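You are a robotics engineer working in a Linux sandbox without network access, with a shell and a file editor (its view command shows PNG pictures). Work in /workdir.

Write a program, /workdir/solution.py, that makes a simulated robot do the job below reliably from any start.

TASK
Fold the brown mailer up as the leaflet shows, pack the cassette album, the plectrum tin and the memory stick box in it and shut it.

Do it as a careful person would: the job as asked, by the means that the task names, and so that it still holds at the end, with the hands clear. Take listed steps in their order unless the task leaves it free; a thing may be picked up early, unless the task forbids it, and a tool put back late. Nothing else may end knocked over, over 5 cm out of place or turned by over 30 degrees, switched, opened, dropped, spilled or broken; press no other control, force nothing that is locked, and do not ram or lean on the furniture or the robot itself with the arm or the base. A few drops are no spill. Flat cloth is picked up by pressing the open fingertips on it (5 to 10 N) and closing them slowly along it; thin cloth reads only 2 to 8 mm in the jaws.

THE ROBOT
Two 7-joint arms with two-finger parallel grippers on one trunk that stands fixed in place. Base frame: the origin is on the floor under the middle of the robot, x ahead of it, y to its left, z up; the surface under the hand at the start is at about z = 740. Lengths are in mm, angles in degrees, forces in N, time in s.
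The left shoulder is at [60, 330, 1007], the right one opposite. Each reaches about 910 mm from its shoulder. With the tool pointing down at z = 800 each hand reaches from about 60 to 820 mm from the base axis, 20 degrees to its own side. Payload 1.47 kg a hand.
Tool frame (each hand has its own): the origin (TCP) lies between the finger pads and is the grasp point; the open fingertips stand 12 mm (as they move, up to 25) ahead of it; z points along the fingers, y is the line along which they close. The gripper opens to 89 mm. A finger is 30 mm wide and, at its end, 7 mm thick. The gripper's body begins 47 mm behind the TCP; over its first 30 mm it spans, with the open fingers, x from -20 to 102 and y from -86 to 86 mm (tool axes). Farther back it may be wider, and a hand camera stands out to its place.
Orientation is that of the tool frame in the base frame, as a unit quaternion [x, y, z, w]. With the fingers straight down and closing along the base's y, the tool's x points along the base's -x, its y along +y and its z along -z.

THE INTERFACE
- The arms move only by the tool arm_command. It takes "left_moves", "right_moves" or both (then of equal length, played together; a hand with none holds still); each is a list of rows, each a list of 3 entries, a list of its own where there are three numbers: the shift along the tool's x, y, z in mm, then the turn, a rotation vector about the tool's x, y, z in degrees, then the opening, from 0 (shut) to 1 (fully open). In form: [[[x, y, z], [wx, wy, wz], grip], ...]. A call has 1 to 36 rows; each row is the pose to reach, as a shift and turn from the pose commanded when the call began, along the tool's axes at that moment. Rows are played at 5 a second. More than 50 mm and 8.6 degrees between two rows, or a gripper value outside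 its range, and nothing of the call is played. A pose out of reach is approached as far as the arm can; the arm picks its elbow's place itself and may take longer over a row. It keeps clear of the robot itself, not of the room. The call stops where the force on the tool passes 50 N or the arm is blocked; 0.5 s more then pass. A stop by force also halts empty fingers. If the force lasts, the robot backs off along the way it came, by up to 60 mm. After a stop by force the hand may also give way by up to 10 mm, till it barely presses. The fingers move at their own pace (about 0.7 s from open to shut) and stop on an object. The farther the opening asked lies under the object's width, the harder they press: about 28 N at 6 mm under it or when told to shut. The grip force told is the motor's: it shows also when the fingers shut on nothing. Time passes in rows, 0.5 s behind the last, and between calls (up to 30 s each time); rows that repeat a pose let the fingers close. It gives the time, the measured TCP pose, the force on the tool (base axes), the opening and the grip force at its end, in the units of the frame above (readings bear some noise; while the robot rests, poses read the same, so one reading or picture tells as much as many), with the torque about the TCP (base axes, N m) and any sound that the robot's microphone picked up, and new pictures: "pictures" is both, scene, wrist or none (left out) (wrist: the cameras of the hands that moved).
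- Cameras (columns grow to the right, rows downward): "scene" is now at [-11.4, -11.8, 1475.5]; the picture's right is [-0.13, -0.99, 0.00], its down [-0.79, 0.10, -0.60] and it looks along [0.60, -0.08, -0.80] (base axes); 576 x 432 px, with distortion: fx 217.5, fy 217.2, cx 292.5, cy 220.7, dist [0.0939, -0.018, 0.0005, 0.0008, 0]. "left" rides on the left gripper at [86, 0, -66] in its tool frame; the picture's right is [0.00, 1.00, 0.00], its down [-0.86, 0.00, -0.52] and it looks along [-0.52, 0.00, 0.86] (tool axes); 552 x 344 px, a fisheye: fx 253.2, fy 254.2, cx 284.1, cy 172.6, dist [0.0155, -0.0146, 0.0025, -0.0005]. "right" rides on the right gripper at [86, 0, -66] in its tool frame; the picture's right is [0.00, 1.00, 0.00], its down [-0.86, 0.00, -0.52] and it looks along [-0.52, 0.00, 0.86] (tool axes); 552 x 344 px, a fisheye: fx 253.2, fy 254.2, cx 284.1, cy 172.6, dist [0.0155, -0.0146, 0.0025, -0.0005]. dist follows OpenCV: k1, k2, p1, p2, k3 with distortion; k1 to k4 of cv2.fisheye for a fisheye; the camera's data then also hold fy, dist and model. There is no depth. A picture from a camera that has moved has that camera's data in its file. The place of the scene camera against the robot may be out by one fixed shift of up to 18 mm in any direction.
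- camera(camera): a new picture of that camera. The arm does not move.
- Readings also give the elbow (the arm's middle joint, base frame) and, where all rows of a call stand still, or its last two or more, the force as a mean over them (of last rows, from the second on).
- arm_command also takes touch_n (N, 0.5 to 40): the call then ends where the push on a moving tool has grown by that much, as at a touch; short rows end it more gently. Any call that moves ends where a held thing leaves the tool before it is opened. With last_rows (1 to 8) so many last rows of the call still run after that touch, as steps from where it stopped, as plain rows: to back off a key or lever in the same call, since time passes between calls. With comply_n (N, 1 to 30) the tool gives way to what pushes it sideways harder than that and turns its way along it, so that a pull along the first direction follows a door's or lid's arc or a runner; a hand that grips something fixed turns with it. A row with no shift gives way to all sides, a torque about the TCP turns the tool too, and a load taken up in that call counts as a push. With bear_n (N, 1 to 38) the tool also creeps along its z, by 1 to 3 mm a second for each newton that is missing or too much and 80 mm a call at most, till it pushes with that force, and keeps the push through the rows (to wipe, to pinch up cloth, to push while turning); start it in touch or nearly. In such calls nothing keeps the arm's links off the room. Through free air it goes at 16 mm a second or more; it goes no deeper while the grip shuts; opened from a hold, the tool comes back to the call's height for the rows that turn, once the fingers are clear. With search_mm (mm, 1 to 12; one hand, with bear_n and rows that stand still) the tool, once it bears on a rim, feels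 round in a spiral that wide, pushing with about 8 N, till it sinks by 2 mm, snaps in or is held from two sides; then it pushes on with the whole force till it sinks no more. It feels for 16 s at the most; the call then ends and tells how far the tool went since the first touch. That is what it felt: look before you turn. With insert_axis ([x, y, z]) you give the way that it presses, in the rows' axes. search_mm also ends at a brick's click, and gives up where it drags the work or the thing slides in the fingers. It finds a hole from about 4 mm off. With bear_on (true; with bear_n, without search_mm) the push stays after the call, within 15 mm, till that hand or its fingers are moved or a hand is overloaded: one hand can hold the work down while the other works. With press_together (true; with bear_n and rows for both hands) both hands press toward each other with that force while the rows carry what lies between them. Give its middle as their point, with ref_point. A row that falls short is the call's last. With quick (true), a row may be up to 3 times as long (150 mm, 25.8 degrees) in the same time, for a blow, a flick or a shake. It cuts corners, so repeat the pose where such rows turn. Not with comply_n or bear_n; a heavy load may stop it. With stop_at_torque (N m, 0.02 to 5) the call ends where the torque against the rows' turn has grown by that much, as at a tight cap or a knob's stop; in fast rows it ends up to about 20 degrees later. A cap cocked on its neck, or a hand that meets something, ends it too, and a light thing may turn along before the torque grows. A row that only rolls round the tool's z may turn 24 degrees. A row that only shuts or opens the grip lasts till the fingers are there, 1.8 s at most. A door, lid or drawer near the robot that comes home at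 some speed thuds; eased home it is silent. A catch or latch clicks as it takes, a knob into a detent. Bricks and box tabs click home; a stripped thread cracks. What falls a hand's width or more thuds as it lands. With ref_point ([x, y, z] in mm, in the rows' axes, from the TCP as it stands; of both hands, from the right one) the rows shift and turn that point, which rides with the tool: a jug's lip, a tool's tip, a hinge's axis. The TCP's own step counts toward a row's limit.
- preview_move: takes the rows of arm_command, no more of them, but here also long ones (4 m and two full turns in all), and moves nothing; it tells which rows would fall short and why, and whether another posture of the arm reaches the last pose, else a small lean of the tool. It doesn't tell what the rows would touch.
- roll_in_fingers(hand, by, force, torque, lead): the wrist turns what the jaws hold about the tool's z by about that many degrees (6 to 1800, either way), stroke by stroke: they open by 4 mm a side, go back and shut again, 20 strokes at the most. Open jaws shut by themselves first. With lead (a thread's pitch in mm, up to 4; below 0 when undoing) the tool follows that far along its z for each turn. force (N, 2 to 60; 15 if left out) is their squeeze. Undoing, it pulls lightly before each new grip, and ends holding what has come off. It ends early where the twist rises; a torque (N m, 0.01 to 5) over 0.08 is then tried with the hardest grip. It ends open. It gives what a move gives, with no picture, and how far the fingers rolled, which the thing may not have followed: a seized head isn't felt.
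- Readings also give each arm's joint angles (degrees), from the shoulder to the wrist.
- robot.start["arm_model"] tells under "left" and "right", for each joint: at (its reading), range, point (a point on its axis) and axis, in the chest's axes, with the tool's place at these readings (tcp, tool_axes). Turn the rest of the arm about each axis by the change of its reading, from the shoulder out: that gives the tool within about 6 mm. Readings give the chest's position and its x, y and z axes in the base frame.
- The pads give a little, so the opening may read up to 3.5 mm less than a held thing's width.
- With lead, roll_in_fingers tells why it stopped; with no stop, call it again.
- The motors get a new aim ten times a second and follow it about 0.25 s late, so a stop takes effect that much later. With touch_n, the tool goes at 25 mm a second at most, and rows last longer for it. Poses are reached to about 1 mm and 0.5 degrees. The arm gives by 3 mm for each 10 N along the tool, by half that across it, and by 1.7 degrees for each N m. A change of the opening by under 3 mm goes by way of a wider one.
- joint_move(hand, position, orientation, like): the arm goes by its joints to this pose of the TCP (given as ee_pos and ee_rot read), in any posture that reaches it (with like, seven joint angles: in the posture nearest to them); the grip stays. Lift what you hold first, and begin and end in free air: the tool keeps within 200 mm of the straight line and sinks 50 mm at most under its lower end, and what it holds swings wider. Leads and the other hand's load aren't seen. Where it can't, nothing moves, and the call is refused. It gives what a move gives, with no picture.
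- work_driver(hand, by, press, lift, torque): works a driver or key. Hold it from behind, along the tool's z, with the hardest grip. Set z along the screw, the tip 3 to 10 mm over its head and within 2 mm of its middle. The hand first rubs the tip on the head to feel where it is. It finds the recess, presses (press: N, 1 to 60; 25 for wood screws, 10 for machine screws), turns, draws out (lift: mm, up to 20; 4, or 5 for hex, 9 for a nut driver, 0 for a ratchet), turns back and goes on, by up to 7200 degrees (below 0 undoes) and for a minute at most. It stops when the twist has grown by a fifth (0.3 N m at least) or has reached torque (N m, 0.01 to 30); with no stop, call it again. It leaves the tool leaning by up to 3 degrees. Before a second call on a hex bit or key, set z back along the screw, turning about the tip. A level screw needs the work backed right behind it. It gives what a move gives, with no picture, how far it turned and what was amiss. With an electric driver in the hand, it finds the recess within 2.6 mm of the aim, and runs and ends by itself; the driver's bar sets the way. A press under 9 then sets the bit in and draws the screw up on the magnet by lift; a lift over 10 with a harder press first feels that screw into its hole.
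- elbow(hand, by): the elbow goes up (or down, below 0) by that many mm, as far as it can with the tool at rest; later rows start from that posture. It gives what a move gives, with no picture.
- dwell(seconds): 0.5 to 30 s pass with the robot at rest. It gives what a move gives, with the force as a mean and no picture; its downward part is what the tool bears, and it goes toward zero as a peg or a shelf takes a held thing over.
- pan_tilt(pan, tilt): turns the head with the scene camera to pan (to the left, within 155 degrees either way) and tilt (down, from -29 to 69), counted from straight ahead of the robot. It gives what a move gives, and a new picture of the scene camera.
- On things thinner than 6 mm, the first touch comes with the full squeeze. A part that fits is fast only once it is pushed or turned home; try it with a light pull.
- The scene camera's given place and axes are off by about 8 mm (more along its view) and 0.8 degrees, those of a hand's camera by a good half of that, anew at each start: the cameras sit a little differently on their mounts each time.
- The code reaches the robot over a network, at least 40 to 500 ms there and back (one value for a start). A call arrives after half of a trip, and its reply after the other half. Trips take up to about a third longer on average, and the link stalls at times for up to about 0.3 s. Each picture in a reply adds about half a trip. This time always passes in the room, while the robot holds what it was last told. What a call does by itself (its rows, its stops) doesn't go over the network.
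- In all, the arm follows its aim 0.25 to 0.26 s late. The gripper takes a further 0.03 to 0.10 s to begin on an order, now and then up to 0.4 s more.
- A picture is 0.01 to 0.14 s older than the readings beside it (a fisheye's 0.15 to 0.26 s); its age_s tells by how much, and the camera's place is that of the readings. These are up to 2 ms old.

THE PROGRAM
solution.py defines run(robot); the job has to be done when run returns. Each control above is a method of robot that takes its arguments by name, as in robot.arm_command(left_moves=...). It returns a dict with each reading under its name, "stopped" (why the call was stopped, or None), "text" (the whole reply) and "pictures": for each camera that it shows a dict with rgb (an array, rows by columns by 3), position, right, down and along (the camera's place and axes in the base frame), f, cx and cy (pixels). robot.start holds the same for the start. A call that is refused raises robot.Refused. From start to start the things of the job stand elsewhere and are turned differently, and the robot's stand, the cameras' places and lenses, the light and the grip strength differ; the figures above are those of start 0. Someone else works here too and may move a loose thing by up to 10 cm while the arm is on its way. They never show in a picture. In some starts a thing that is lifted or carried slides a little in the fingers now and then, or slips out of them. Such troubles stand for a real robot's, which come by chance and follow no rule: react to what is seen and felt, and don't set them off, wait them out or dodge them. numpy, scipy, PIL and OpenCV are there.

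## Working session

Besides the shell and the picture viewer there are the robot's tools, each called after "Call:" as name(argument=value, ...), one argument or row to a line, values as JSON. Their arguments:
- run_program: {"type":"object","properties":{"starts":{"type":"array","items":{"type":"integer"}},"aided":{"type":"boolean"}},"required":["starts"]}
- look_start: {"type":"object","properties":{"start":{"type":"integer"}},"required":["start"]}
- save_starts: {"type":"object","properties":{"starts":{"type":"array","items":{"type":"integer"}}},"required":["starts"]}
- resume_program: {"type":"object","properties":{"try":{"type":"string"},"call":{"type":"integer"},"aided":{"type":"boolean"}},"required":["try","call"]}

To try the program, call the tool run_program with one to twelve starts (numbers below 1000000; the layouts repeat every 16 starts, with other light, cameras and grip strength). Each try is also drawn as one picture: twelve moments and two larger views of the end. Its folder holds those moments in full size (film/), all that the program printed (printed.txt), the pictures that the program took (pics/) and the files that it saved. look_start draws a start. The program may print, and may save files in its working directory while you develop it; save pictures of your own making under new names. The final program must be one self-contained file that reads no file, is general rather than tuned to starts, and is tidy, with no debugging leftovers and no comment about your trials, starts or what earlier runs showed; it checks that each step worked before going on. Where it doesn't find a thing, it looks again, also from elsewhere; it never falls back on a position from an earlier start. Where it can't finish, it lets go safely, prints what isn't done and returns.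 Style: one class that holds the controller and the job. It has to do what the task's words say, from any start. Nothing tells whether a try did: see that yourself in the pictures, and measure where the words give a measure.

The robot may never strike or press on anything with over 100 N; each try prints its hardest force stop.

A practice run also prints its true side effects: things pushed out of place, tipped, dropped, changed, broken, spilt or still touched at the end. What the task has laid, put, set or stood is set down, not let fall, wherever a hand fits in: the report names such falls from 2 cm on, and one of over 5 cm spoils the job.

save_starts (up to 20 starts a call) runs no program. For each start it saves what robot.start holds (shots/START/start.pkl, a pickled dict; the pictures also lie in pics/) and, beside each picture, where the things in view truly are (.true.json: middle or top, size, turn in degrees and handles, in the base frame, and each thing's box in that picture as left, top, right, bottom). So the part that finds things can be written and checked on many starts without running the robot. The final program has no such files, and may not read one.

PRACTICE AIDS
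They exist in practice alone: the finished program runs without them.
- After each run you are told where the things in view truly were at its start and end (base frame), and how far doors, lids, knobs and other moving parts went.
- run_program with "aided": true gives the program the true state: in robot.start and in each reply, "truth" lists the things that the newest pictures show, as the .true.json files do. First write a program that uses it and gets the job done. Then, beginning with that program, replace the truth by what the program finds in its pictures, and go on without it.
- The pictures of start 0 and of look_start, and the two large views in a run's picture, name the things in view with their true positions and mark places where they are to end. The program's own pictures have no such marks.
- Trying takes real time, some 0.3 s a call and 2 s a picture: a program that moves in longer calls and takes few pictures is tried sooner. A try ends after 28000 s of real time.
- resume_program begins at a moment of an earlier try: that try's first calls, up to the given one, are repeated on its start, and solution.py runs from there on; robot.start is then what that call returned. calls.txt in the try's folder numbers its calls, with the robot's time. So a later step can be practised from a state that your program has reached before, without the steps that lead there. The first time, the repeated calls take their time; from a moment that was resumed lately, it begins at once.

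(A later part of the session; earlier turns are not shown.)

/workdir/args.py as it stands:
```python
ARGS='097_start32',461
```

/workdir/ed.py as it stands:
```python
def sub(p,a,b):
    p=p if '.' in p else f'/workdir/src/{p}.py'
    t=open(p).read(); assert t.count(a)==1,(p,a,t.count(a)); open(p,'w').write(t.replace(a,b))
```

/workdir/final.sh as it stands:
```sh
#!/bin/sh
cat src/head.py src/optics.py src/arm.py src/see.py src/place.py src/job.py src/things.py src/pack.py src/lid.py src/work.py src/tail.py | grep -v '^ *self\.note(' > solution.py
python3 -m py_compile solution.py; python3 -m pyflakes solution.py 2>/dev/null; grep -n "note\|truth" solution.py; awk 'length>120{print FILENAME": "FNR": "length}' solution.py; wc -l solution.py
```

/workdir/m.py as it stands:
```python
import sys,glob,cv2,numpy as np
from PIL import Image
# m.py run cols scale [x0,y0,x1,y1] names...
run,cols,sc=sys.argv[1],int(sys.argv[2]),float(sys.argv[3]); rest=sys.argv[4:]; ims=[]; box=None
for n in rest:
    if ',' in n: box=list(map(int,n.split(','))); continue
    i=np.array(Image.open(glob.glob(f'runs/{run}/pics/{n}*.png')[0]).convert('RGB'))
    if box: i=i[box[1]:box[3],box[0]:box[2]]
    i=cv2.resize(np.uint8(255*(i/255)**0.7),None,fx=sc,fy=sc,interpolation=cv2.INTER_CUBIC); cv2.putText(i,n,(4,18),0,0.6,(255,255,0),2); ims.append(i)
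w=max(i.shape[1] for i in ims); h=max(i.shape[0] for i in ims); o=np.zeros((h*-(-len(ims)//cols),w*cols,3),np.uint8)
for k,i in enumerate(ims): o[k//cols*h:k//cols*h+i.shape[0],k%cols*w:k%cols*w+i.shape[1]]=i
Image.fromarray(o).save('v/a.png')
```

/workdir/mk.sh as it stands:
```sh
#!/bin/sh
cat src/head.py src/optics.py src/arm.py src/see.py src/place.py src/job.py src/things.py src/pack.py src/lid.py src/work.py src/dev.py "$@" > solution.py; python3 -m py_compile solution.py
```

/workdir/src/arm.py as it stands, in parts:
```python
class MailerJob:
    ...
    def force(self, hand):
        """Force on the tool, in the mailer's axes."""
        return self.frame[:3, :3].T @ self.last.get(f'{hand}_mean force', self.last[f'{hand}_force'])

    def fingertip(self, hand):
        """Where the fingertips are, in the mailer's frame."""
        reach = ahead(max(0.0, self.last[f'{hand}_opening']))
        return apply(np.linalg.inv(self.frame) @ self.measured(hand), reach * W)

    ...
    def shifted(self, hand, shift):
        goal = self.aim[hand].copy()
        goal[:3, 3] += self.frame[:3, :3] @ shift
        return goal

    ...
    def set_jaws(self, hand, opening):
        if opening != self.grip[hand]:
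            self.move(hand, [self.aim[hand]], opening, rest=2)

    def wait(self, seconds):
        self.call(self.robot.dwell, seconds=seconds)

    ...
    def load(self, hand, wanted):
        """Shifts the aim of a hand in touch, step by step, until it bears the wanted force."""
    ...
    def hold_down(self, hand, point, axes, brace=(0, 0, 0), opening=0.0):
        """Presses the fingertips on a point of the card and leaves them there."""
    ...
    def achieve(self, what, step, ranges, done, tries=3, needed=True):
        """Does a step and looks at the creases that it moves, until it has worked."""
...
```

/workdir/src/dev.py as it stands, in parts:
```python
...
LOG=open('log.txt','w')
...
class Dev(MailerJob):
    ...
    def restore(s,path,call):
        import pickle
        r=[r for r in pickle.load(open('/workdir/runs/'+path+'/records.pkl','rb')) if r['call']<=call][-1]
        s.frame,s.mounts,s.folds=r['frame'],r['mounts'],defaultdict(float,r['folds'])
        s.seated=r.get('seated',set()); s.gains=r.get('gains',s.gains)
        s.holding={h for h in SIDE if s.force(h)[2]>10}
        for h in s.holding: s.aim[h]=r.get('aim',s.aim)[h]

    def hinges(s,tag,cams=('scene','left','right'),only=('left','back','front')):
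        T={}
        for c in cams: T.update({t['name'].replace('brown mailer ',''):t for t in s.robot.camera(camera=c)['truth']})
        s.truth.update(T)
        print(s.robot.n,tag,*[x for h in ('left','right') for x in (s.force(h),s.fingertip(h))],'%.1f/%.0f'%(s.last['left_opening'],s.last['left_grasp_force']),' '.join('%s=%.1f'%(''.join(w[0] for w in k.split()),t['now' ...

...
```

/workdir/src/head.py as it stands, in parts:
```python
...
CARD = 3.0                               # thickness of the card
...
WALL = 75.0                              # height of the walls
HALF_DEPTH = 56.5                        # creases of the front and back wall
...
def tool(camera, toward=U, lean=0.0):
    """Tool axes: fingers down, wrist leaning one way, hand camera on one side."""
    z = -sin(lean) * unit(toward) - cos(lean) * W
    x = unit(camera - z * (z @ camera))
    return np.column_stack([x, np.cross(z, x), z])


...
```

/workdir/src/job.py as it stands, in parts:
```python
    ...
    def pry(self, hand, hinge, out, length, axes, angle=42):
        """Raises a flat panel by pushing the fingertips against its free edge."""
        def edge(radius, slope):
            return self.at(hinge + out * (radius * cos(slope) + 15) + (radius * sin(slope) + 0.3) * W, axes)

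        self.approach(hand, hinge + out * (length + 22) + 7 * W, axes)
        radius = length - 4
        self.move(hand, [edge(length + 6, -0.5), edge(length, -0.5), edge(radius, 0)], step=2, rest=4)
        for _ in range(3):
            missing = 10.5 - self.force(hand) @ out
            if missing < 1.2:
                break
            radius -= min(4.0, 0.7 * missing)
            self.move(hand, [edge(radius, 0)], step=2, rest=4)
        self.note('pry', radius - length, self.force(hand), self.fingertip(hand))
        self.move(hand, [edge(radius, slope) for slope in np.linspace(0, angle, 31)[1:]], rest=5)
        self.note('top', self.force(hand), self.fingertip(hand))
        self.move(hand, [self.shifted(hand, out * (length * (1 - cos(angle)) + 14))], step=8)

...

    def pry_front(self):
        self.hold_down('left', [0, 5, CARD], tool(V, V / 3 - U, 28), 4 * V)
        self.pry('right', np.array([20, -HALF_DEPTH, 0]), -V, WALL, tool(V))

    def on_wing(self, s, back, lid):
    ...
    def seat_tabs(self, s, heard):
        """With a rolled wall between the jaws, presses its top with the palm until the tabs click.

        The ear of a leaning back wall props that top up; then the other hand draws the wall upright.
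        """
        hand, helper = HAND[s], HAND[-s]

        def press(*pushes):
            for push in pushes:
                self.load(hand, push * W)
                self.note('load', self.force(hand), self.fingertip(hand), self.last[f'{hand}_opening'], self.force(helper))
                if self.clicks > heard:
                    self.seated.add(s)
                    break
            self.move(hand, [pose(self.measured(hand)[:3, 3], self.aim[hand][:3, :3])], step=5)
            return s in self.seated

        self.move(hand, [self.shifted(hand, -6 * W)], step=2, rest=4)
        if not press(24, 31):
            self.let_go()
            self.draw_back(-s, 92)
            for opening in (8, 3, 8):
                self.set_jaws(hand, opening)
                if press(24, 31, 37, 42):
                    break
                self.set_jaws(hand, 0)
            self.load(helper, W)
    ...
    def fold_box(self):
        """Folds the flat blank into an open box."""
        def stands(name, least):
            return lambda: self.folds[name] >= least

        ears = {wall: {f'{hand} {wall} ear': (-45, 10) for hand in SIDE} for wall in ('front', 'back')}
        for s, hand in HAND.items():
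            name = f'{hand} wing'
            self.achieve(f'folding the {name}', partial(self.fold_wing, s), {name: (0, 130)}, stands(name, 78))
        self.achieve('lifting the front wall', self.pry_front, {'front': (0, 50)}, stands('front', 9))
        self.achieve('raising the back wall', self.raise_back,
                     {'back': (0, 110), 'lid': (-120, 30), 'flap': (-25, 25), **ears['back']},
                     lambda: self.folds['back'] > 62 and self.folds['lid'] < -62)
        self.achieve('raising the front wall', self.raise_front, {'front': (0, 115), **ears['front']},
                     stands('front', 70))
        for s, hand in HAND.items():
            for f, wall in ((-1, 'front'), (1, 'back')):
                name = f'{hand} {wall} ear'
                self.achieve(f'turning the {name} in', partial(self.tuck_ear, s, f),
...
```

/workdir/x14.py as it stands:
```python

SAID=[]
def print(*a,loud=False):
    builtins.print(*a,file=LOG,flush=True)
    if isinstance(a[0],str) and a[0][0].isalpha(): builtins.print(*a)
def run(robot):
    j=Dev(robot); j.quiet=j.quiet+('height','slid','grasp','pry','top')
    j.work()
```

Call:
resume_program(
  try="097_start41",
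  call=193,
)

```text
start 41: the program ran to its end; ended at 420 s after 11 calls; force stops 0; side effects: order box is still touched; picture: runs/099_start41/film.png
truly, at the start (base frame, mm): brown mailer middle [604.0, -122.0, 741.0], turned -39.0 degrees; cassette album middle [693.0, 179.0, 774.0], turned 1.0 degrees; brown mailer inside top [607.0, -119.0, 743.0], turned -39.0 degrees; plectrum tin middle [527.0, -392.0, 748.0], turned 69.0 degrees; memory stick box middle [356.0, -375.0, 748.0], turned 14.0 degrees; brown mailer left inner wall middle [442.0, 7.0, 741.0], turned to 0.0 degrees (shut 90.0, open 0.0); brown mailer left wall top middle [474.0, -18.0, 741.0], turned to 0.0 degrees (shut 90.0, open 0.0); brown mailer left back ear middle [576.0, 19.0, 741.0], turned to 0.0 degrees (shut 90.0, open 0.0); brown mailer left outer wall middle [506.0, -44.0, 741.0], turned to -0.0 degrees (shut 90.0, open 0.0); brown mailer left lid wing middle [638.0, 88.0, 741.0], turned to 0.0 degrees (shut 90.0, open 0.0); brown mailer left front ear middle [460.0, -126.0, 741.0], turned to -0.0 degrees (shut 90.0, open 0.0); green-dot piano key middle [419.0, -491.0, 748.0], turned -88.0 degrees; brown mailer back wall middle [663.0, -49.0, 741.0], turned to -0.0 degrees (shut 90.0, open 0.0); brown mailer lid middle [720.0, 23.0, 741.0], turned to -0.0 degrees (shut 90.0, open 0.0); black piano key middle [440.0, -542.0, 753.0], turned -89.0 degrees; microphone body middle [670.0, 340.0, 799.0], turned -90.0 degrees
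truly, at the end (base frame, mm): brown mailer middle [436.0, -34.0, 741.0], turned -89.0 degrees; cassette album middle [693.0, 179.0, 774.0], turned 1.0 degrees; brown mailer inside top [440.0, -33.0, 743.0], turned -89.0 degrees; plectrum tin middle [527.0, -392.0, 748.0], turned 69.0 degrees; memory stick box middle [356.0, -375.0, 748.0], turned 14.0 degrees; brown mailer back wall middle [530.0, -31.0, 741.0], turned to 0.0 degrees (shut 90.0, open 0.0); brown mailer front wall middle [343.0, -36.0, 751.0], turned to 14.3 degrees (shut 90.0, open 0.0); brown mailer left outer wall middle [433.0, 92.0, 741.0], turned to 0.0 degrees (shut 90.0, open 0.0); brown mailer left back ear middle [526.0, 79.0, 742.0], turned to 0.2 degrees (shut 90.0, open 0.0); brown mailer left front ear middle [342.0, 74.0, 750.0], turned to 0.0 degrees (shut 90.0, open 0.0); brown mailer right outer wall middle [439.0, -160.0, 741.0], turned to 0.0 degrees (shut 90.0, open 0.0); brown mailer right back ear middle [531.0, -142.0, 742.0], turned to 0.2 degrees (shut 90.0, open 0.0); brown mailer left wall top middle [432.0, 133.0, 742.0], turned to 0.3 degrees (shut 90.0, open 0.0); brown mailer right front ear middle [347.0, -146.0, 750.0], turned to 0.0 degrees (shut 90.0, open 0.0); brown mailer right wall top middle [440.0, -200.0, 742.0], turned to 0.2 degrees (shut 90.0, open 0.0); brown mailer lid middle [622.0, -29.0, 741.0], turned to -0.0 degrees (shut 90.0, open 0.0)
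truly, parts that move: brown mailer left inner wall turns from 90 (shut) to 0 (open) degrees: 0 at the start, 0 to 0 on the way, 0 at the end; brown mailer left wall top turns from 90 (shut) to 0 (open) degrees: 0 at the start, 0 to 0.3 on the way, 0.3 at the end; brown mailer left back ear turns from 90 (shut) to 0 (open) degrees: 0 at the start, 0 to 0.2 on the way, 0.2 at the end; brown mailer left outer wall turns from 90 (shut) to 0 (open) degrees: -0 at the start, -0 to -0 on the way, 0 at the end; brown mailer left lid wing turns from 90 (shut) to 0 (open) degrees: 0 at the start, 0 to 0 on the way, 0 at the end; brown mailer left front ear turns from 90 (shut) to 0 (open) degrees: -0 at the start, -0 to -0 on the way, 0 at the end; brown mailer back wall turns from 90 (shut) to 0 (open) degrees: -0 at the start, -0 to -0 on the way, 0 at the end; brown mailer lid turns from 90 (shut) to 0 (open) degrees: -0 at the start, -0 to -0 on the way, -0 at the end
5 pry -7.6 [ -0.8 -11.    2.2] [  20.7 -145.8    0.7]
6 top [  2.8 -16.4   8.6] [  21.9 -129.7   46.2]
11 LOOK t=420 q=0.42 [434.7 -33.9 -88.1] f=13
```

```bash
cd /workdir && cat > x21.py <<'EOF'

def print(*a,loud=False):
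    builtins.print(*a,file=LOG,flush=True)
    if loud or isinstance(a[0],str) and a[0][0].isalpha(): builtins.print(*a)
class D2(Dev):
    def move(s,hand,poses,opening=None,**o):
        if opening is not None and np.ndim(opening):
            r=super().move(hand,poses,opening,**o); s.hinges('p%d'%len(poses),only=(hand,'back','front'))
            return r
        return super().move(hand,poses,opening,**o)
    def note(s,*a,look=False):
        super().note(*a)
        if a[0] in ('d','load'): print(a[0],*[np.round(x) for x in a[1:]],s.clicks)
def run(robot):
    j=D2(robot)
    run,call=ARGS
    j.restore(run,call); j.base=call
    j.hinges('start',only=('left','right','back','front'))
    try: j.fold_box()
    except Mishap as m: print('Mishap',m)
    j.hinges('end',only=('left','right','back','front'))
EOF
echo "ARGS='097_start32',461" > args.py; ./mk.sh args.py x21.py
```

```text
(no output)
```

Call:
resume_program(
  try="097_start32",
  call=461,
  aided=true,
)

```text
start 32: the program ran to its end; ended at 917 s after 46 calls; force stops 0; side effects: none; picture: runs/100_start32/film.png
truly, at the start (base frame, mm): brown mailer middle [457.0, -91.0, 741.0], turned -57.0 degrees; cassette album middle [605.0, 224.0, 774.0], turned 14.0 degrees; brown mailer inside top [460.0, -89.0, 743.0], turned -57.0 degrees; plectrum tin middle [698.0, -332.0, 748.0], turned 170.0 degrees; memory stick box middle [416.0, -341.0, 748.0], turned 29.0 degrees; brown mailer left back ear middle [475.0, 52.0, 741.0], turned to 0.0 degrees (shut 90.0, open 0.0); brown mailer left wall top middle [366.0, 49.0, 741.0], turned to 0.0 degrees (shut 90.0, open 0.0); brown mailer left lid wing middle [556.0, 98.0, 741.0], turned to 0.0 degrees (shut 90.0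, open 0.0); brown mailer left inner wall middle [345.0, 83.0, 741.0], turned to 0.0 degrees (shut 90.0, open 0.0); brown mailer left outer wall middle [388.0, 15.0, 741.0], turned to -0.0 degrees (shut 90.0, open 0.0); brown mailer back wall middle [536.0, -40.0, 741.0], turned to -0.0 degrees (shut 90.0, open 0.0); brown mailer right front ear middle [438.0, -234.0, 741.0], turned to -0.0 degrees (shut 90.0, open 0.0); brown mailer lid middle [613.0, 10.0, 741.0], turned to -0.0 degrees (shut 90.0, open 0.0); green-dot piano key middle [420.0, -440.0, 748.0], turned -88.0 degrees; brown mailer left front ear middle [319.0, -48.0, 741.0], turned to -0.0 degrees (shut 90.0, open 0.0); brown mailer right wall top middle [547.0, -231.0, 741.0], turned to 0.0 degrees (shut 90.0, open 0.0)
truly, at the end (base frame, mm): brown mailer middle [412.0, -37.0, 741.0], turned -96.0 degrees; cassette album middle [605.0, 224.0, 774.0], turned 14.0 degrees; brown mailer inside top [416.0, -38.0, 743.0], turned -96.0 degrees; plectrum tin middle [698.0, -332.0, 748.0], turned 170.0 degrees; memory stick box middle [416.0, -341.0, 748.0], turned 29.0 degrees; brown mailer left wall top middle [422.0, 47.0, 817.0], turned to 88.0 degrees (shut 90.0, open 0.0); brown mailer right wall top middle [403.0, -122.0, 817.0], turned to 86.4 degrees (shut 90.0, open 0.0); brown mailer right lid wing middle [511.0, -126.0, 848.0], turned to 90.2 degrees (shut 90.0, open 0.0); brown mailer left lid wing middle [528.0, 28.0, 848.0], turned to 89.9 degrees (shut 90.0, open 0.0); brown mailer left outer wall middle [422.0, 51.0, 779.0], turned to 89.6 degrees (shut 90.0, open 0.0); brown mailer right outer wall middle [403.0, -125.0, 779.0], turned to 89.6 degrees (shut 90.0, open 0.0); brown mailer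 left inner wall middle [421.0, 44.0, 780.0], turned to 91.5 degrees (shut 90.0, open 0.0); brown mailer right inner wall middle [404.0, -118.0, 780.0], turned to 93.0 degrees (shut 90.0, open 0.0); brown mailer left front ear middle [387.0, 51.0, 780.0], turned to 89.5 degrees (shut 90.0, open 0.0); brown mailer right front ear middle [368.0, -118.0, 780.0], turned to 89.5 degrees (shut 90.0, open 0.0); green-dot piano key middle [420.0, -440.0, 748.0], turned -88.0 degrees
truly, parts that move: brown mailer left back ear turns from 90 (shut) to 0 (open) degrees: 0 at the start, -64 to 138.9 on the way, 89.6 at the end; brown mailer left wall top turns from 90 (shut) to 0 (open) degrees: 0 at the start, 0 to 89 on the way, 88 at the end; brown mailer left lid wing turns from 90 (shut) to 0 (open) degrees: 0 at the start, 0 to 163.7 on the way, 89.9 at the end; brown mailer left inner wall turns from 90 (shut) to 0 (open) degrees: 0 at the start, -0.1 to 123.1 on the way, 91.5 at the end; brown mailer left outer wall turns from 90 (shut) to 0 (open) degrees: -0 at the start, -0.2 to 90.4 on the way, 89.6 at the end; brown mailer back wall turns from 90 (shut) to 0 (open) degrees: -0 at the start, -0.1 to 156.9 on the way, 90.8 at the end; brown mailer right front ear turns from 90 (shut) to 0 (open) degrees: -0 at the start, -27.8 to 135.8 on the way, 89.5 at the end; brown mailer lid turns from 90 (shut) to 0 (open) degrees: -0 at the start, -135.4 to 0.1 on the way, -87.3 at the end
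3 start [ 0.2 -1.1 26.1] [-85.6  -9.6  78.9] [ 0.5 -0.1 -0.9] [249.4  10.5 259.9] 0.2/22 bw=91.0 fw=84.0 lbe=89.5 lfe=89.5 liw=91.4 low=89.6 lwt=88.0 rbe=85.5 rfe=78.1
10 p16 [-0.7 -0.7 25.7] [-86.4  -9.6  78.7] [2.2 1.4 0.9] [150.8  -8.7  72.5] 0.2/22 bw=90.9 fw=84.0 rbe=85.7 rfe=78.1 riw=13.1 row=30.8 rwt=61.9
14 p24 [-0.3 -0.6 26. ] [-86.   -9.6  78.7] [0.1 0.3 1.4] [ 67.  -10.1  86.9] 0.2/22 bw=90.8 fw=84.0 rbe=89.4 rfe=89.2 riw=13.3 row=88.1 rwt=76.4
18 p21 [-0.2  0.5 24.8] [-86.2  -9.5  78.7] [ 3.9 -8.8 30.6] [78.4 -8.2 32.4] 0.2/22 bw=90.8 fw=84.4 rbe=89.5 rfe=89.5 riw=79.4 row=89.7 rwt=86.6
d [ 4. -9. 31.] [-0.  0. 25.] 22.0 24.0 0
load [ 2. -2. 27.] [81. -7. 30.] 17.0 [-1.  0. 25.] 0
load [-1. -1. 29.] [ 84. -13.  16.] 10.0 [-1. -0. 25.] 2
46 end [-0.5  0.2  1. ] [-249.7    9.1  259.9] [-0.  -0.6  0. ] [249.9  12.6 260.1] 0.2/23 lfe=89.5 liw=91.5 low=89.6 lwt=88.0 rfe=89.5 riw=93.0 row=89.6 rwt=86.4
```

```bash
cd /workdir && ls runs/100_start32/pics | grep png | tr '\n' ' '; grep -h " d \[" runs/09[37]_start*/log.txt
```

```text
517_right.png 518_scene.png 519_left.png 520_right.png 525_scene.png 526_left.png 527_right.png 529_scene.png 530_left.png 531_right.png 533_scene.png 534_left.png 535_right.png 553_scene.png 554_right.png 558_scene.png 559_right.png 560_left.png 561_scene.png 562_left.png 563_right.png 334 d [0.1 0.3 2.2] [-1.6 -1.5 26.6] 10.3 6.7
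387 d [ 2.6 -0.2  5.5] [-0.7  0.6 24.6] 10.2 7.4
375 d [ 0.5 -2.   5.2] [-0.2  0.1 25.9] 9.8 3.9
433 d [-1.7 -0.7 12.5] [-0.   0.3 26.1] 21.2 23.9
379 d [0.5 0.4 1.4] [-0.6 -0.7 25.4] 7.9 0.0
400 d [ 0.8 -2.7  8.6] [-0.1 -1.6 25.2] 10.9 7.2
452 d [ 0.7 -4.2 16.4] [-0.6  0.3 25. ] 19.4 22.0
353 d [-0.3 -0.7 10.4] [-0.4 -1.4 26.3] 12.5 12.6
434 d [ 1.1 -0.9  4.2] [-1.2  0.5 25.6] 10.3 8.0
378 d [-1.5 -1.5  7.8] [-0.1 -1.4 26.1] 11.2 6.5
445 d [ 1.  -0.9  5.3] [-0.7 -0.5 24.9] 10.9 6.6
391 d [ 0.4 -1.4  6.9] [-0.8 -1.7 27. ] 11.6 9.3
451 d [1.  0.1 5.6] [-1.3  0.1 25.6] 10.3 7.6
355 d [ 1.2 -0.1  2.6] [ 0.7 -2.  28.3] 9.8 5.6
415 d [-1.8 -3.7 12.7] [ 0.   0.2 27.3] 20.9 24.6
373 d [ 1.6 -3.2  9.1] [-0.6 -1.2 26.1] 12.0 10.5
437 d [ 2.9 -1.   8.1] [-0.5  0.3 25.9] 10.7 9.3
403 d [3.1 0.1 2.1] [-0.6 -0.5 27. ] 11.9 12.8
470 d [-0.6 -0.2  4.1] [-1.  -0.1 26.1] 9.8 4.4
403 d [3.8 1.1 4.8] [-1.7 -2.2 27.3] 12.4 12.1
467 d [ 4.1 -9.3 29.8] [-0.3  0.7 24.3] 21.6 27.4
358 d [ 1.2 -1.8  6.4] [-0.3 -1.7 25.9] 12.5 11.2
424 d [-2.  -0.1  4.2] [-2.7 -0.8 23.9] 10.8 6.7
394 d [2.1 0.5 7.4] [-0.1 -1.6 26. ] 12.3 12.7
463 d [-0.  -0.2  5.5] [-1.9 -0.3 25.9] 9.5 4.8
421 d [ 0.1 -0.9  5.6] [-0.2 -1.8 27.4] 10.5 5.6
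482 d [ 0.5 -0.5  4.6] [-1.  -0.1 25.1] 9.8 4.4
355 d [ 1.3 -0.9  7.2] [-1.  -1.5 24.9] 11.6 13.6
410 d [0.1 0.7 6.1] [-0.8  0.1 25.2] 9.2 21.0
```

```bash
cd /workdir && python3 m.py 100_start32 2 2.5 120,0,450,260 531_right 535_right 530_left 534_left 200,170,360,300 529_scene 533_scene; grep " d \[" runs/09[37]_start*/log.txt | awk '{print $1,$(NF-1),$NF}' | tr '\n' ';'
```

```text
runs/093_start21/log.txt:334 10.3 6.7;runs/093_start21/log.txt:387 10.2 7.4;runs/093_start26/log.txt:375 9.8 3.9;runs/093_start26/log.txt:433 21.2 23.9;runs/093_start27/log.txt:379 7.9 0.0;runs/093_start30/log.txt:400 10.9 7.2;runs/093_start30/log.txt:452 19.4 22.0;runs/093_start31/log.txt:353 12.5 12.6;runs/093_start31/log.txt:434 10.3 8.0;runs/093_start35/log.txt:378 11.2 6.5;runs/093_start35/log.txt:445 10.9 6.6;runs/093_start40/log.txt:391 11.6 9.3;runs/093_start40/log.txt:451 10.3 7.6;runs/097_start22/log.txt:355 9.8 5.6;runs/097_start22/log.txt:415 20.9 24.6;runs/097_start26/log.txt:373 12.0 10.5;runs/097_start26/log.txt:437 10.7 9.3;runs/097_start27/log.txt:403 11.9 12.8;runs/097_start27/log.txt:470 9.8 4.4;runs/097_start32/log.txt:403 12.4 12.1;runs/097_start32/log.txt:467 21.6 27.4;runs/097_start35/log.txt:358 12.5 11.2;runs/097_start35/log.txt:424 10.8 6.7;runs/097_start39/log.txt:394 12.3 12.7;runs/097_start39/log.txt:463 9.5 4.8;runs/097_start40/log.txt:421 10.5 5.6;runs/097_start40/log.txt:482 9.8 4.4;runs/097_start45/log.txt:355 11.6 13.6;runs/097_start45/log.txt:410 9.2 21.0;
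```

View /workdir/v/a.png

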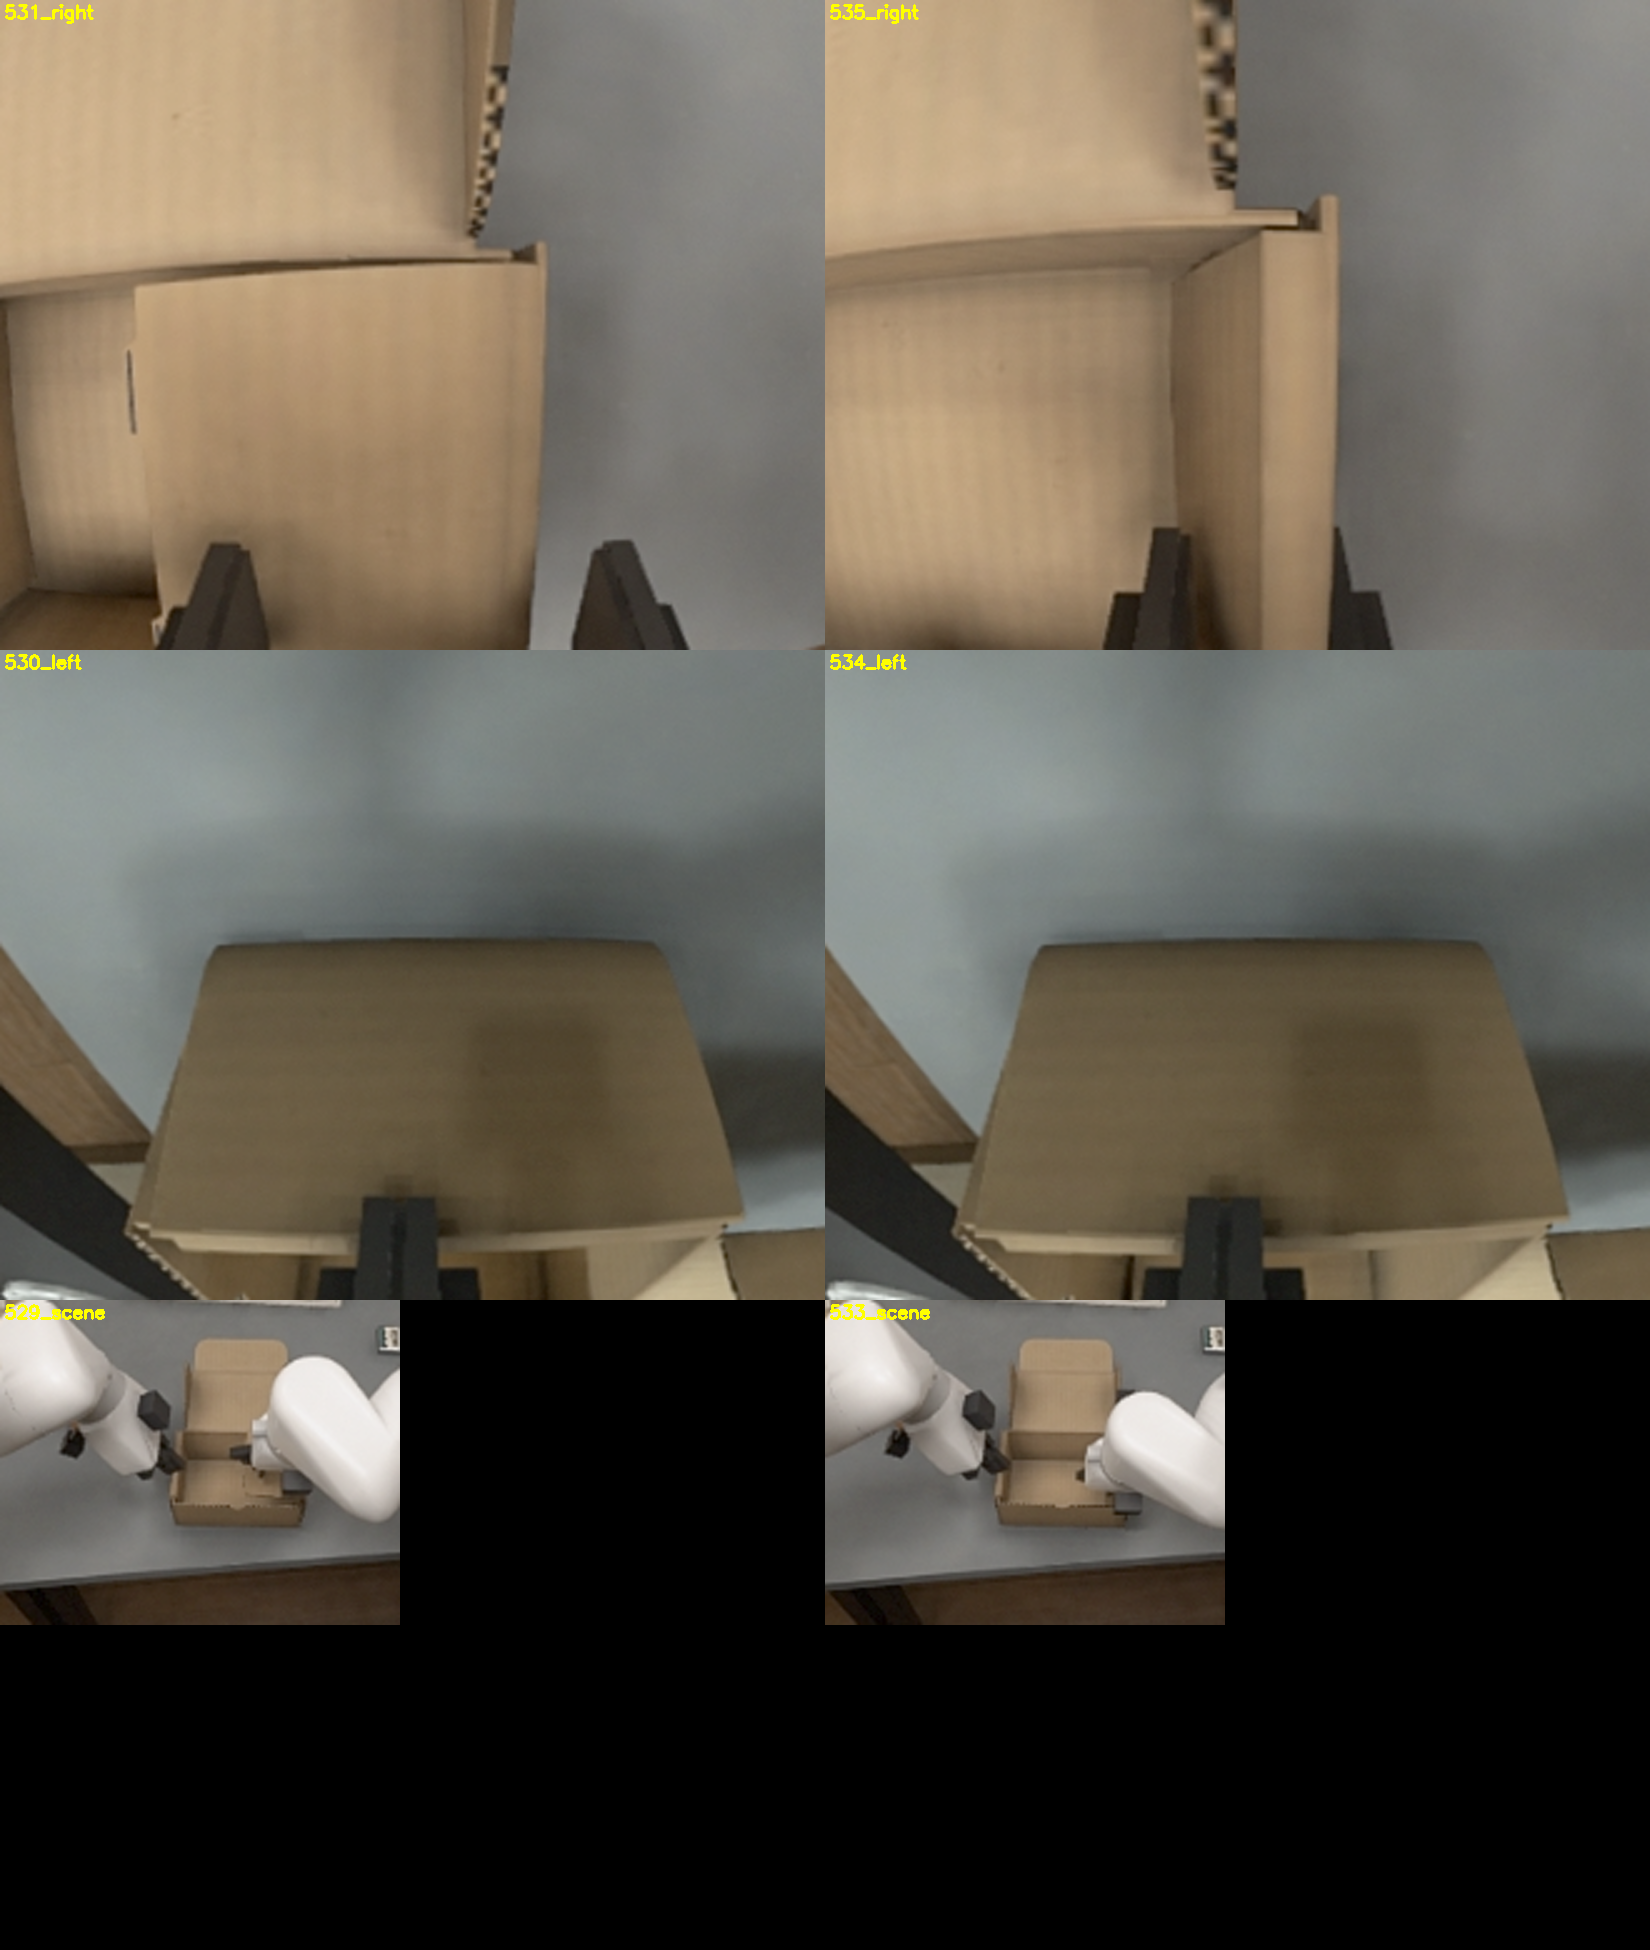

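```bash
cd /workdir && sed -n 470,500p runs/100_start32/calls.txt | tr '\n' ';'; cat > x22.py <<'EOF'

def print(*a,loud=False):
    builtins.print(*a,file=LOG,flush=True)
    builtins.print(*a)
def run(robot):
    j=Dev(robot)
    j.restore('097_start32',461); j.holding={'left'}; j.grip['right']=8
    h='right'
    def say(t): print(t,j.force(h),j.fingertip(h),j.last['right_opening'],j.last['right_grasp_force'],j.force('left'),j.clicks)
    j.wait(1); say('start')
    j.load(h,0*W); say('unloaded')
    j.wait(2); say('waited')
    j.set_jaws(h,0); say('shut')
    j.wait(2); say('waited')
    j.hinges('end',only=('right','back','front'))
EOF
./mk.sh x22.py
```

```text
470 872.1 s camera;471 872.1 s camera;472 877.7 s arm_command;473 877.7 s camera;474 877.8 s camera;475 877.9 s camera;476 883.3 s arm_command;477 883.4 s camera;478 883.4 s camera;479 883.5 s camera;480 885.5 s arm_command;481 887.1 s arm_command;482 888.5 s arm_command;483 889.8 s arm_command;484 891.2 s arm_command;485 892.5 s arm_command;486 893.9 s arm_command;487 895.2 s arm_command;488 896.6 s arm_command;489 898.2 s arm_command;490 899.7 s arm_command;491 901.3 s arm_command;492 902.6 s arm_command;493 903.8 s arm_command;494 905.3 s arm_command;495 907.2 s arm_command;496 908.9 s joint_move;497 909.0 s camera;498 909.0 s camera;499 912.1 s arm_command;500 913.7 s arm_command;
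```

Call:
resume_program(
  try="097_start32",
  call=467,
  aided=true,
)

```text
start 32: the program ran to its end; ended at 901 s after 13 calls; force stops 0; side effects: order box right side is still touched; order box right inner is still touched; order box left side is still touched; order box left roll is still touched; picture: runs/101_start32/film.png
truly, at the start (base frame, mm): brown mailer middle [457.0, -91.0, 741.0], turned -57.0 degrees; cassette album middle [605.0, 224.0, 774.0], turned 14.0 degrees; brown mailer inside top [460.0, -89.0, 743.0], turned -57.0 degrees; plectrum tin middle [698.0, -332.0, 748.0], turned 170.0 degrees; memory stick box middle [416.0, -341.0, 748.0], turned 29.0 degrees; brown mailer left back ear middle [475.0, 52.0, 741.0], turned to 0.0 degrees (shut 90.0, open 0.0); brown mailer left wall top middle [366.0, 49.0, 741.0], turned to 0.0 degrees (shut 90.0, open 0.0); brown mailer left lid wing middle [556.0, 98.0, 741.0], turned to 0.0 degrees (shut 90.0, open 0.0); brown mailer left inner wall middle [345.0, 83.0, 741.0], turned to 0.0 degrees (shut 90.0, open 0.0); brown mailer left outer wall middle [388.0, 15.0, 741.0], turned to -0.0 degrees (shut 90.0, open 0.0); brown mailer back wall middle [536.0, -40.0, 741.0], turned to -0.0 degrees (shut 90.0, open 0.0); brown mailer right front ear middle [438.0, -234.0, 741.0], turned to -0.0 degrees (shut 90.0, open 0.0); brown mailer lid middle [613.0, 10.0, 741.0], turned to -0.0 degrees (shut 90.0, open 0.0); green-dot piano key middle [420.0, -440.0, 748.0], turned -88.0 degrees; brown mailer left front ear middle [319.0, -48.0, 741.0], turned to -0.0 degrees (shut 90.0, open 0.0); brown mailer right wall top middle [547.0, -231.0, 741.0], turned to 0.0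 degrees (shut 90.0, open 0.0)
truly, at the end (base frame, mm): brown mailer middle [411.0, -36.0, 742.0], turned -97.0 degrees; brown mailer inside top [415.0, -37.0, 744.0], turned -97.0 degrees; plectrum tin middle [698.0, -332.0, 748.0], turned 170.0 degrees; memory stick box middle [416.0, -341.0, 748.0], turned 29.0 degrees; brown mailer right front ear middle [366.0, -116.0, 782.0], turned to 89.6 degrees (shut 90.0, open 0.0); brown mailer right inner wall middle [401.0, -117.0, 782.0], turned to 100.7 degrees (shut 90.0, open 0.0); brown mailer right outer wall middle [400.0, -124.0, 781.0], turned to 90.1 degrees (shut 90.0, open 0.0); brown mailer left wall top middle [421.0, 48.0, 817.0], turned to 88.0 degrees (shut 90.0, open 0.0); brown mailer right wall top middle [401.0, -120.0, 819.0], turned to 79.6 degrees (shut 90.0, open 0.0); brown mailer right back ear middle [431.0, -124.0, 779.0], turned to 89.6 degrees (shut 90.0, open 0.0); brown mailer left outer wall middle [422.0, 51.0, 779.0], turned to 90.3 degrees (shut 90.0, open 0.0); brown mailer left inner wall middle [421.0, 44.0, 780.0], turned to 91.4 degrees (shut 90.0, open 0.0); brown mailer left front ear middle [387.0, 53.0, 780.0], turned to 90.0 degrees (shut 90.0, open 0.0); brown mailer left back ear middle [452.0, 45.0, 777.0], turned to 90.0 degrees (shut 90.0, open 0.0); brown mailer front wall middle [351.0, -29.0, 779.0], turned to 84.5 degrees (shut 90.0, open 0.0); brown mailer back wall middle [467.0, -43.0, 780.0], turned to 90.8 degrees (shut 90.0, open 0.0)
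truly, parts that move: brown mailer left back ear turns from 90 (shut) to 0 (open) degrees: 0 at the start, 0 to 90 on the way, 90 at the end; brown mailer left wall top turns from 90 (shut) to 0 (open) degrees: 0 at the start, 0 to 88 on the way, 88 at the end; brown mailer left lid wing turns from 90 (shut) to 0 (open) degrees: 0 at the start, 0 to 89.9 on the way, 89.9 at the end; brown mailer left inner wall turns from 90 (shut) to 0 (open) degrees: 0 at the start, 0 to 91.4 on the way, 91.4 at the end; brown mailer left outer wall turns from 90 (shut) to 0 (open) degrees: -0 at the start, -0 to 90.3 on the way, 90.3 at the end; brown mailer back wall turns from 90 (shut) to 0 (open) degrees: -0 at the start, -0 to 91 on the way, 90.8 at the end; brown mailer right front ear turns from 90 (shut) to 0 (open) degrees: -0 at the start, -0 to 90 on the way, 89.6 at the end; brown mailer lid turns from 90 (shut) to 0 (open) degrees: -0 at the start, -87.7 to -0 on the way, -87.7 at the end
start [ 4.6 -9.6 30.1] [78.5 -8.3 31.9] 21.1 27.0 [-0.6  0.7 24.5] 0
  ! 3 heard: click, click
unloaded [ 5.7 -1.7  0.7] [ 83.5 -12.1  32.1] 9.6 3.1 [-1.5 -0.7 25.7] 2
waited [ 5.8 -0.3  0.5] [ 83.3 -12.   32.6] 9.6 3.4 [-1.6 -0.6 25.6] 2
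shut [ 5.6  0.3 -0.2] [ 83.3 -12.   32.9] 9.6 28.1 [-2.2 -1.1 25.7] 2
waited [ 5.7  0.8 -0.2] [ 83.3 -11.8  32.4] 9.6 27.7 [-2.  -0.8 25.5] 2
13 end [-2.  -0.8 25.5] [-87.1  -9.6  78.7] [ 5.7  0.8 -0.2] [ 83.3 -11.8  32.4] 0.0/22 bw=90.8 fw=84.5 rbe=89.6 rfe=89.6 riw=100.7 row=90.1 rwt=79.6
```

```bash
cd /workdir && python3 - <<'EOF'
from ed import sub
sub('job','''    def pry_front(self):
        self.hold_down('left', [0, 5, CARD], tool(V, V / 3 - U, 28), 4 * V)
        self.pry('right', np.array([20, -HALF_DEPTH, 0]), -V, WALL, tool(V))
''','''    def pry_front(self, heights):
        """Lifts the front wall, at the next of some heights: fingers beyond the table may catch its edge."""
        self.hold_down('left', [0, 5, CARD], tool(V, V / 3 - U, 28), 4 * V)
        self.pry('right', np.array([20, -HALF_DEPTH, next(heights)]), -V, WALL, tool(V))
''')
sub('job','''        self.achieve('lifting the front wall', self.pry_front, {'front': (0, 50)}, stands('front', 9))
''','''        self.achieve('lifting the front wall', partial(self.pry_front, iter((0, 1, 2, -1, 0.5))), {'front': (0, 50)},
                     stands('front', 9), 5)
''')
sub('job','''        The ear of a leaning back wall props that top up; then the other hand draws the wall upright.
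''','''        Tabs that are pushed down on the floor stick short of their slots; then the hand eases off first.
        The ear of a leaning back wall props the top up; then the other hand draws the wall upright.
''')
sub('job','''        self.move(hand, [self.shifted(hand, -6 * W)], step=2, rest=4)
        if not press''','''        for _ in range(3):
            if self.last[f'{hand}_opening'] > 15:
                self.load(hand, 0 * W)
                self.move(hand, [self.shifted(hand, W)], rest=4)
        self.move(hand, [self.shifted(hand, -6 * W)], step=2, rest=4, may_stop=True)
        if not press''')
EOF
tail -n 12 runs/097_start22/log.txt runs/097_start27/log.txt runs/097_start26/log.txt runs/097_start45/log.txt
```

```text
==> runs/097_start22/log.txt <==
596 LOOK t=1352 q=0.36 [464.   -7.5 -97.8] b=91 l=-38
602 pinch 2.7 [ 0.1  0.6 -0. ]
603 peak [-1.8  2.8  2.3] [-3.2  0.5 23.4]
604 returned [1.6 0.5 0.6] [-3.2  0.4 23.5]
610 LOOK t=1388 q=0.36 [463.5  -7.7 -98.2] l=-34 fp=65
616 led [-1.2 -2.1  0.8] [ 24.7 -14.8  97.1]
617 down [ 0.3 -0.1  1.5] [ 24.8 -38.   65.6]
623 pressed [ 0.4 -0.3  8.3] [ 25.6 -38.8  61.7]
632 LOOK t=1454 q=0.49 [459.8 -11.5 -99.5] l=91 fp=83
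665 tops [-0.5  0.9 32.1] [81.4  0.2 77.3] [-0.9  0.8 32.6] [-81.4  -0.   77.5]
673 LOOK t=1534 q=0.49 [458.4 -11.3 -99.3] l=90
The mailer is folded, packed and shut.

==> runs/097_start27/log.txt <==
608 LOOK t=1117 q=0.37 [428.7  89.5 -89.3] b=90 l=-42
614 pinch 3.1 [-0.4  0.4  0.2]
615 peak [2.6 0.6 1.8] [ 3.1  1.1 22.1]
616 returned [0.4 1.  2.3] [ 3.1  1.5 22.2]
622 LOOK t=1147 q=0.38 [428.1  90.4 -88.7] l=-36 fp=64
628 led [-0.2 -2.2  0.7] [-23.6 -14.6  96.2]
629 down [ 0.3 -0.8  1.2] [-24.6 -37.2  66.9]
636 pressed [-0.7  0.4  6.9] [-26.1 -39.2  62. ]
645 LOOK t=1203 q=0.46 [426.2  93.8 -88.2] l=89 fp=87
678 tops [-0.7  0.4 31.5] [82.4 -0.2 77.3] [ 0.9 -0.3 33.5] [-81.7   0.7  77.5]
686 LOOK t=1267 q=0.49 [426.   93.7 -88. ] l=90
The mailer is folded, packed and shut.

==> runs/097_start26/log.txt <==
584 peak [0.2 1.6 1.8] [-2.8  0.5 25.6]
585 returned [ 1.   0.1 -0.4] [-2.9  0.1 25.6]
591 LOOK t=1222 q=0.36 [470.1  54.1 -98.3] l=-35 fp=64
597 led [ 0.2 -1.7  0.9] [ 24.7 -14.3  95.4]
598 down [-0.7  0.7  1.3] [ 25.2 -38.5  67.4]
603 pressed [0.7 0.3 7.8] [ 26.3 -39.2  61.7]
612 LOOK t=1280 q=0.48 [469.6  51.7 -98.2] l=87 fp=87
621 squeezed [ 0.1  4.5 -0.1] [29.  72.1 68.6] [-1.  -5.3  1.5] [ 28.  -69.6  67.8]
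629 LOOK t=1315 q=0.49 [472.5  51.2 -98.3] f=90 b=91 l=92
659 tops [ 0.1  0.5 32.1] [81.6  0.  77.2] [-1.2 -0.3 32.7] [-82.   -0.6  77.6]
667 LOOK t=1381 q=0.49 [470.4  51.3 -98. ] l=92
The mailer is folded, packed and shut.

==> runs/097_start45/log.txt <==
583 peak [0.1 2.9 2.2] [-3.8 -0.1 22.5]
584 returned [2.7 1.8 4.6] [-4.   0.5 22.4]
590 LOOK t=1172 q=0.38 [382.6  58.5 -95.3] l=-34 fp=64
596 led [ 1.1 -1.7  1. ] [ 24.9 -14.   95. ]
597 down [-0.8  0.   1.4] [ 25.8 -37.4  68.4]
603 pressed [ 0.  -1.2  8. ] [ 26.2 -39.   61.9]
612 LOOK t=1231 q=0.52 [381.1  54.5 -95.4] l=91 fp=83
621 squeezed [-0.1  6.  -0.1] [29.3 72.3 68.1] [-0.8 -5.7  1.4] [ 28.3 -69.1  68.2]
629 LOOK t=1262 q=0.49 [382.8  54.5 -95.6] f=90 b=90 l=93
665 tops [ 1.   1.1 33.5] [81.8 -0.2 77.4] [-1.  -0.2 33. ] [-82.5  -0.1  77.6]
673 LOOK t=1336 q=0.48 [381.2  53.5 -95.5] l=93
The mailer is folded, packed and shut.
```

```bash
cd /workdir && python3 - <<'EOF'
from ed import sub
sub('lid','self.folds.update(lid=90, flap=88)','self.folds.update(lid=90, flap=86, front=86)')
EOF
./final.sh; ./mk.sh x14.py
```

```text
1457 solution.py
```

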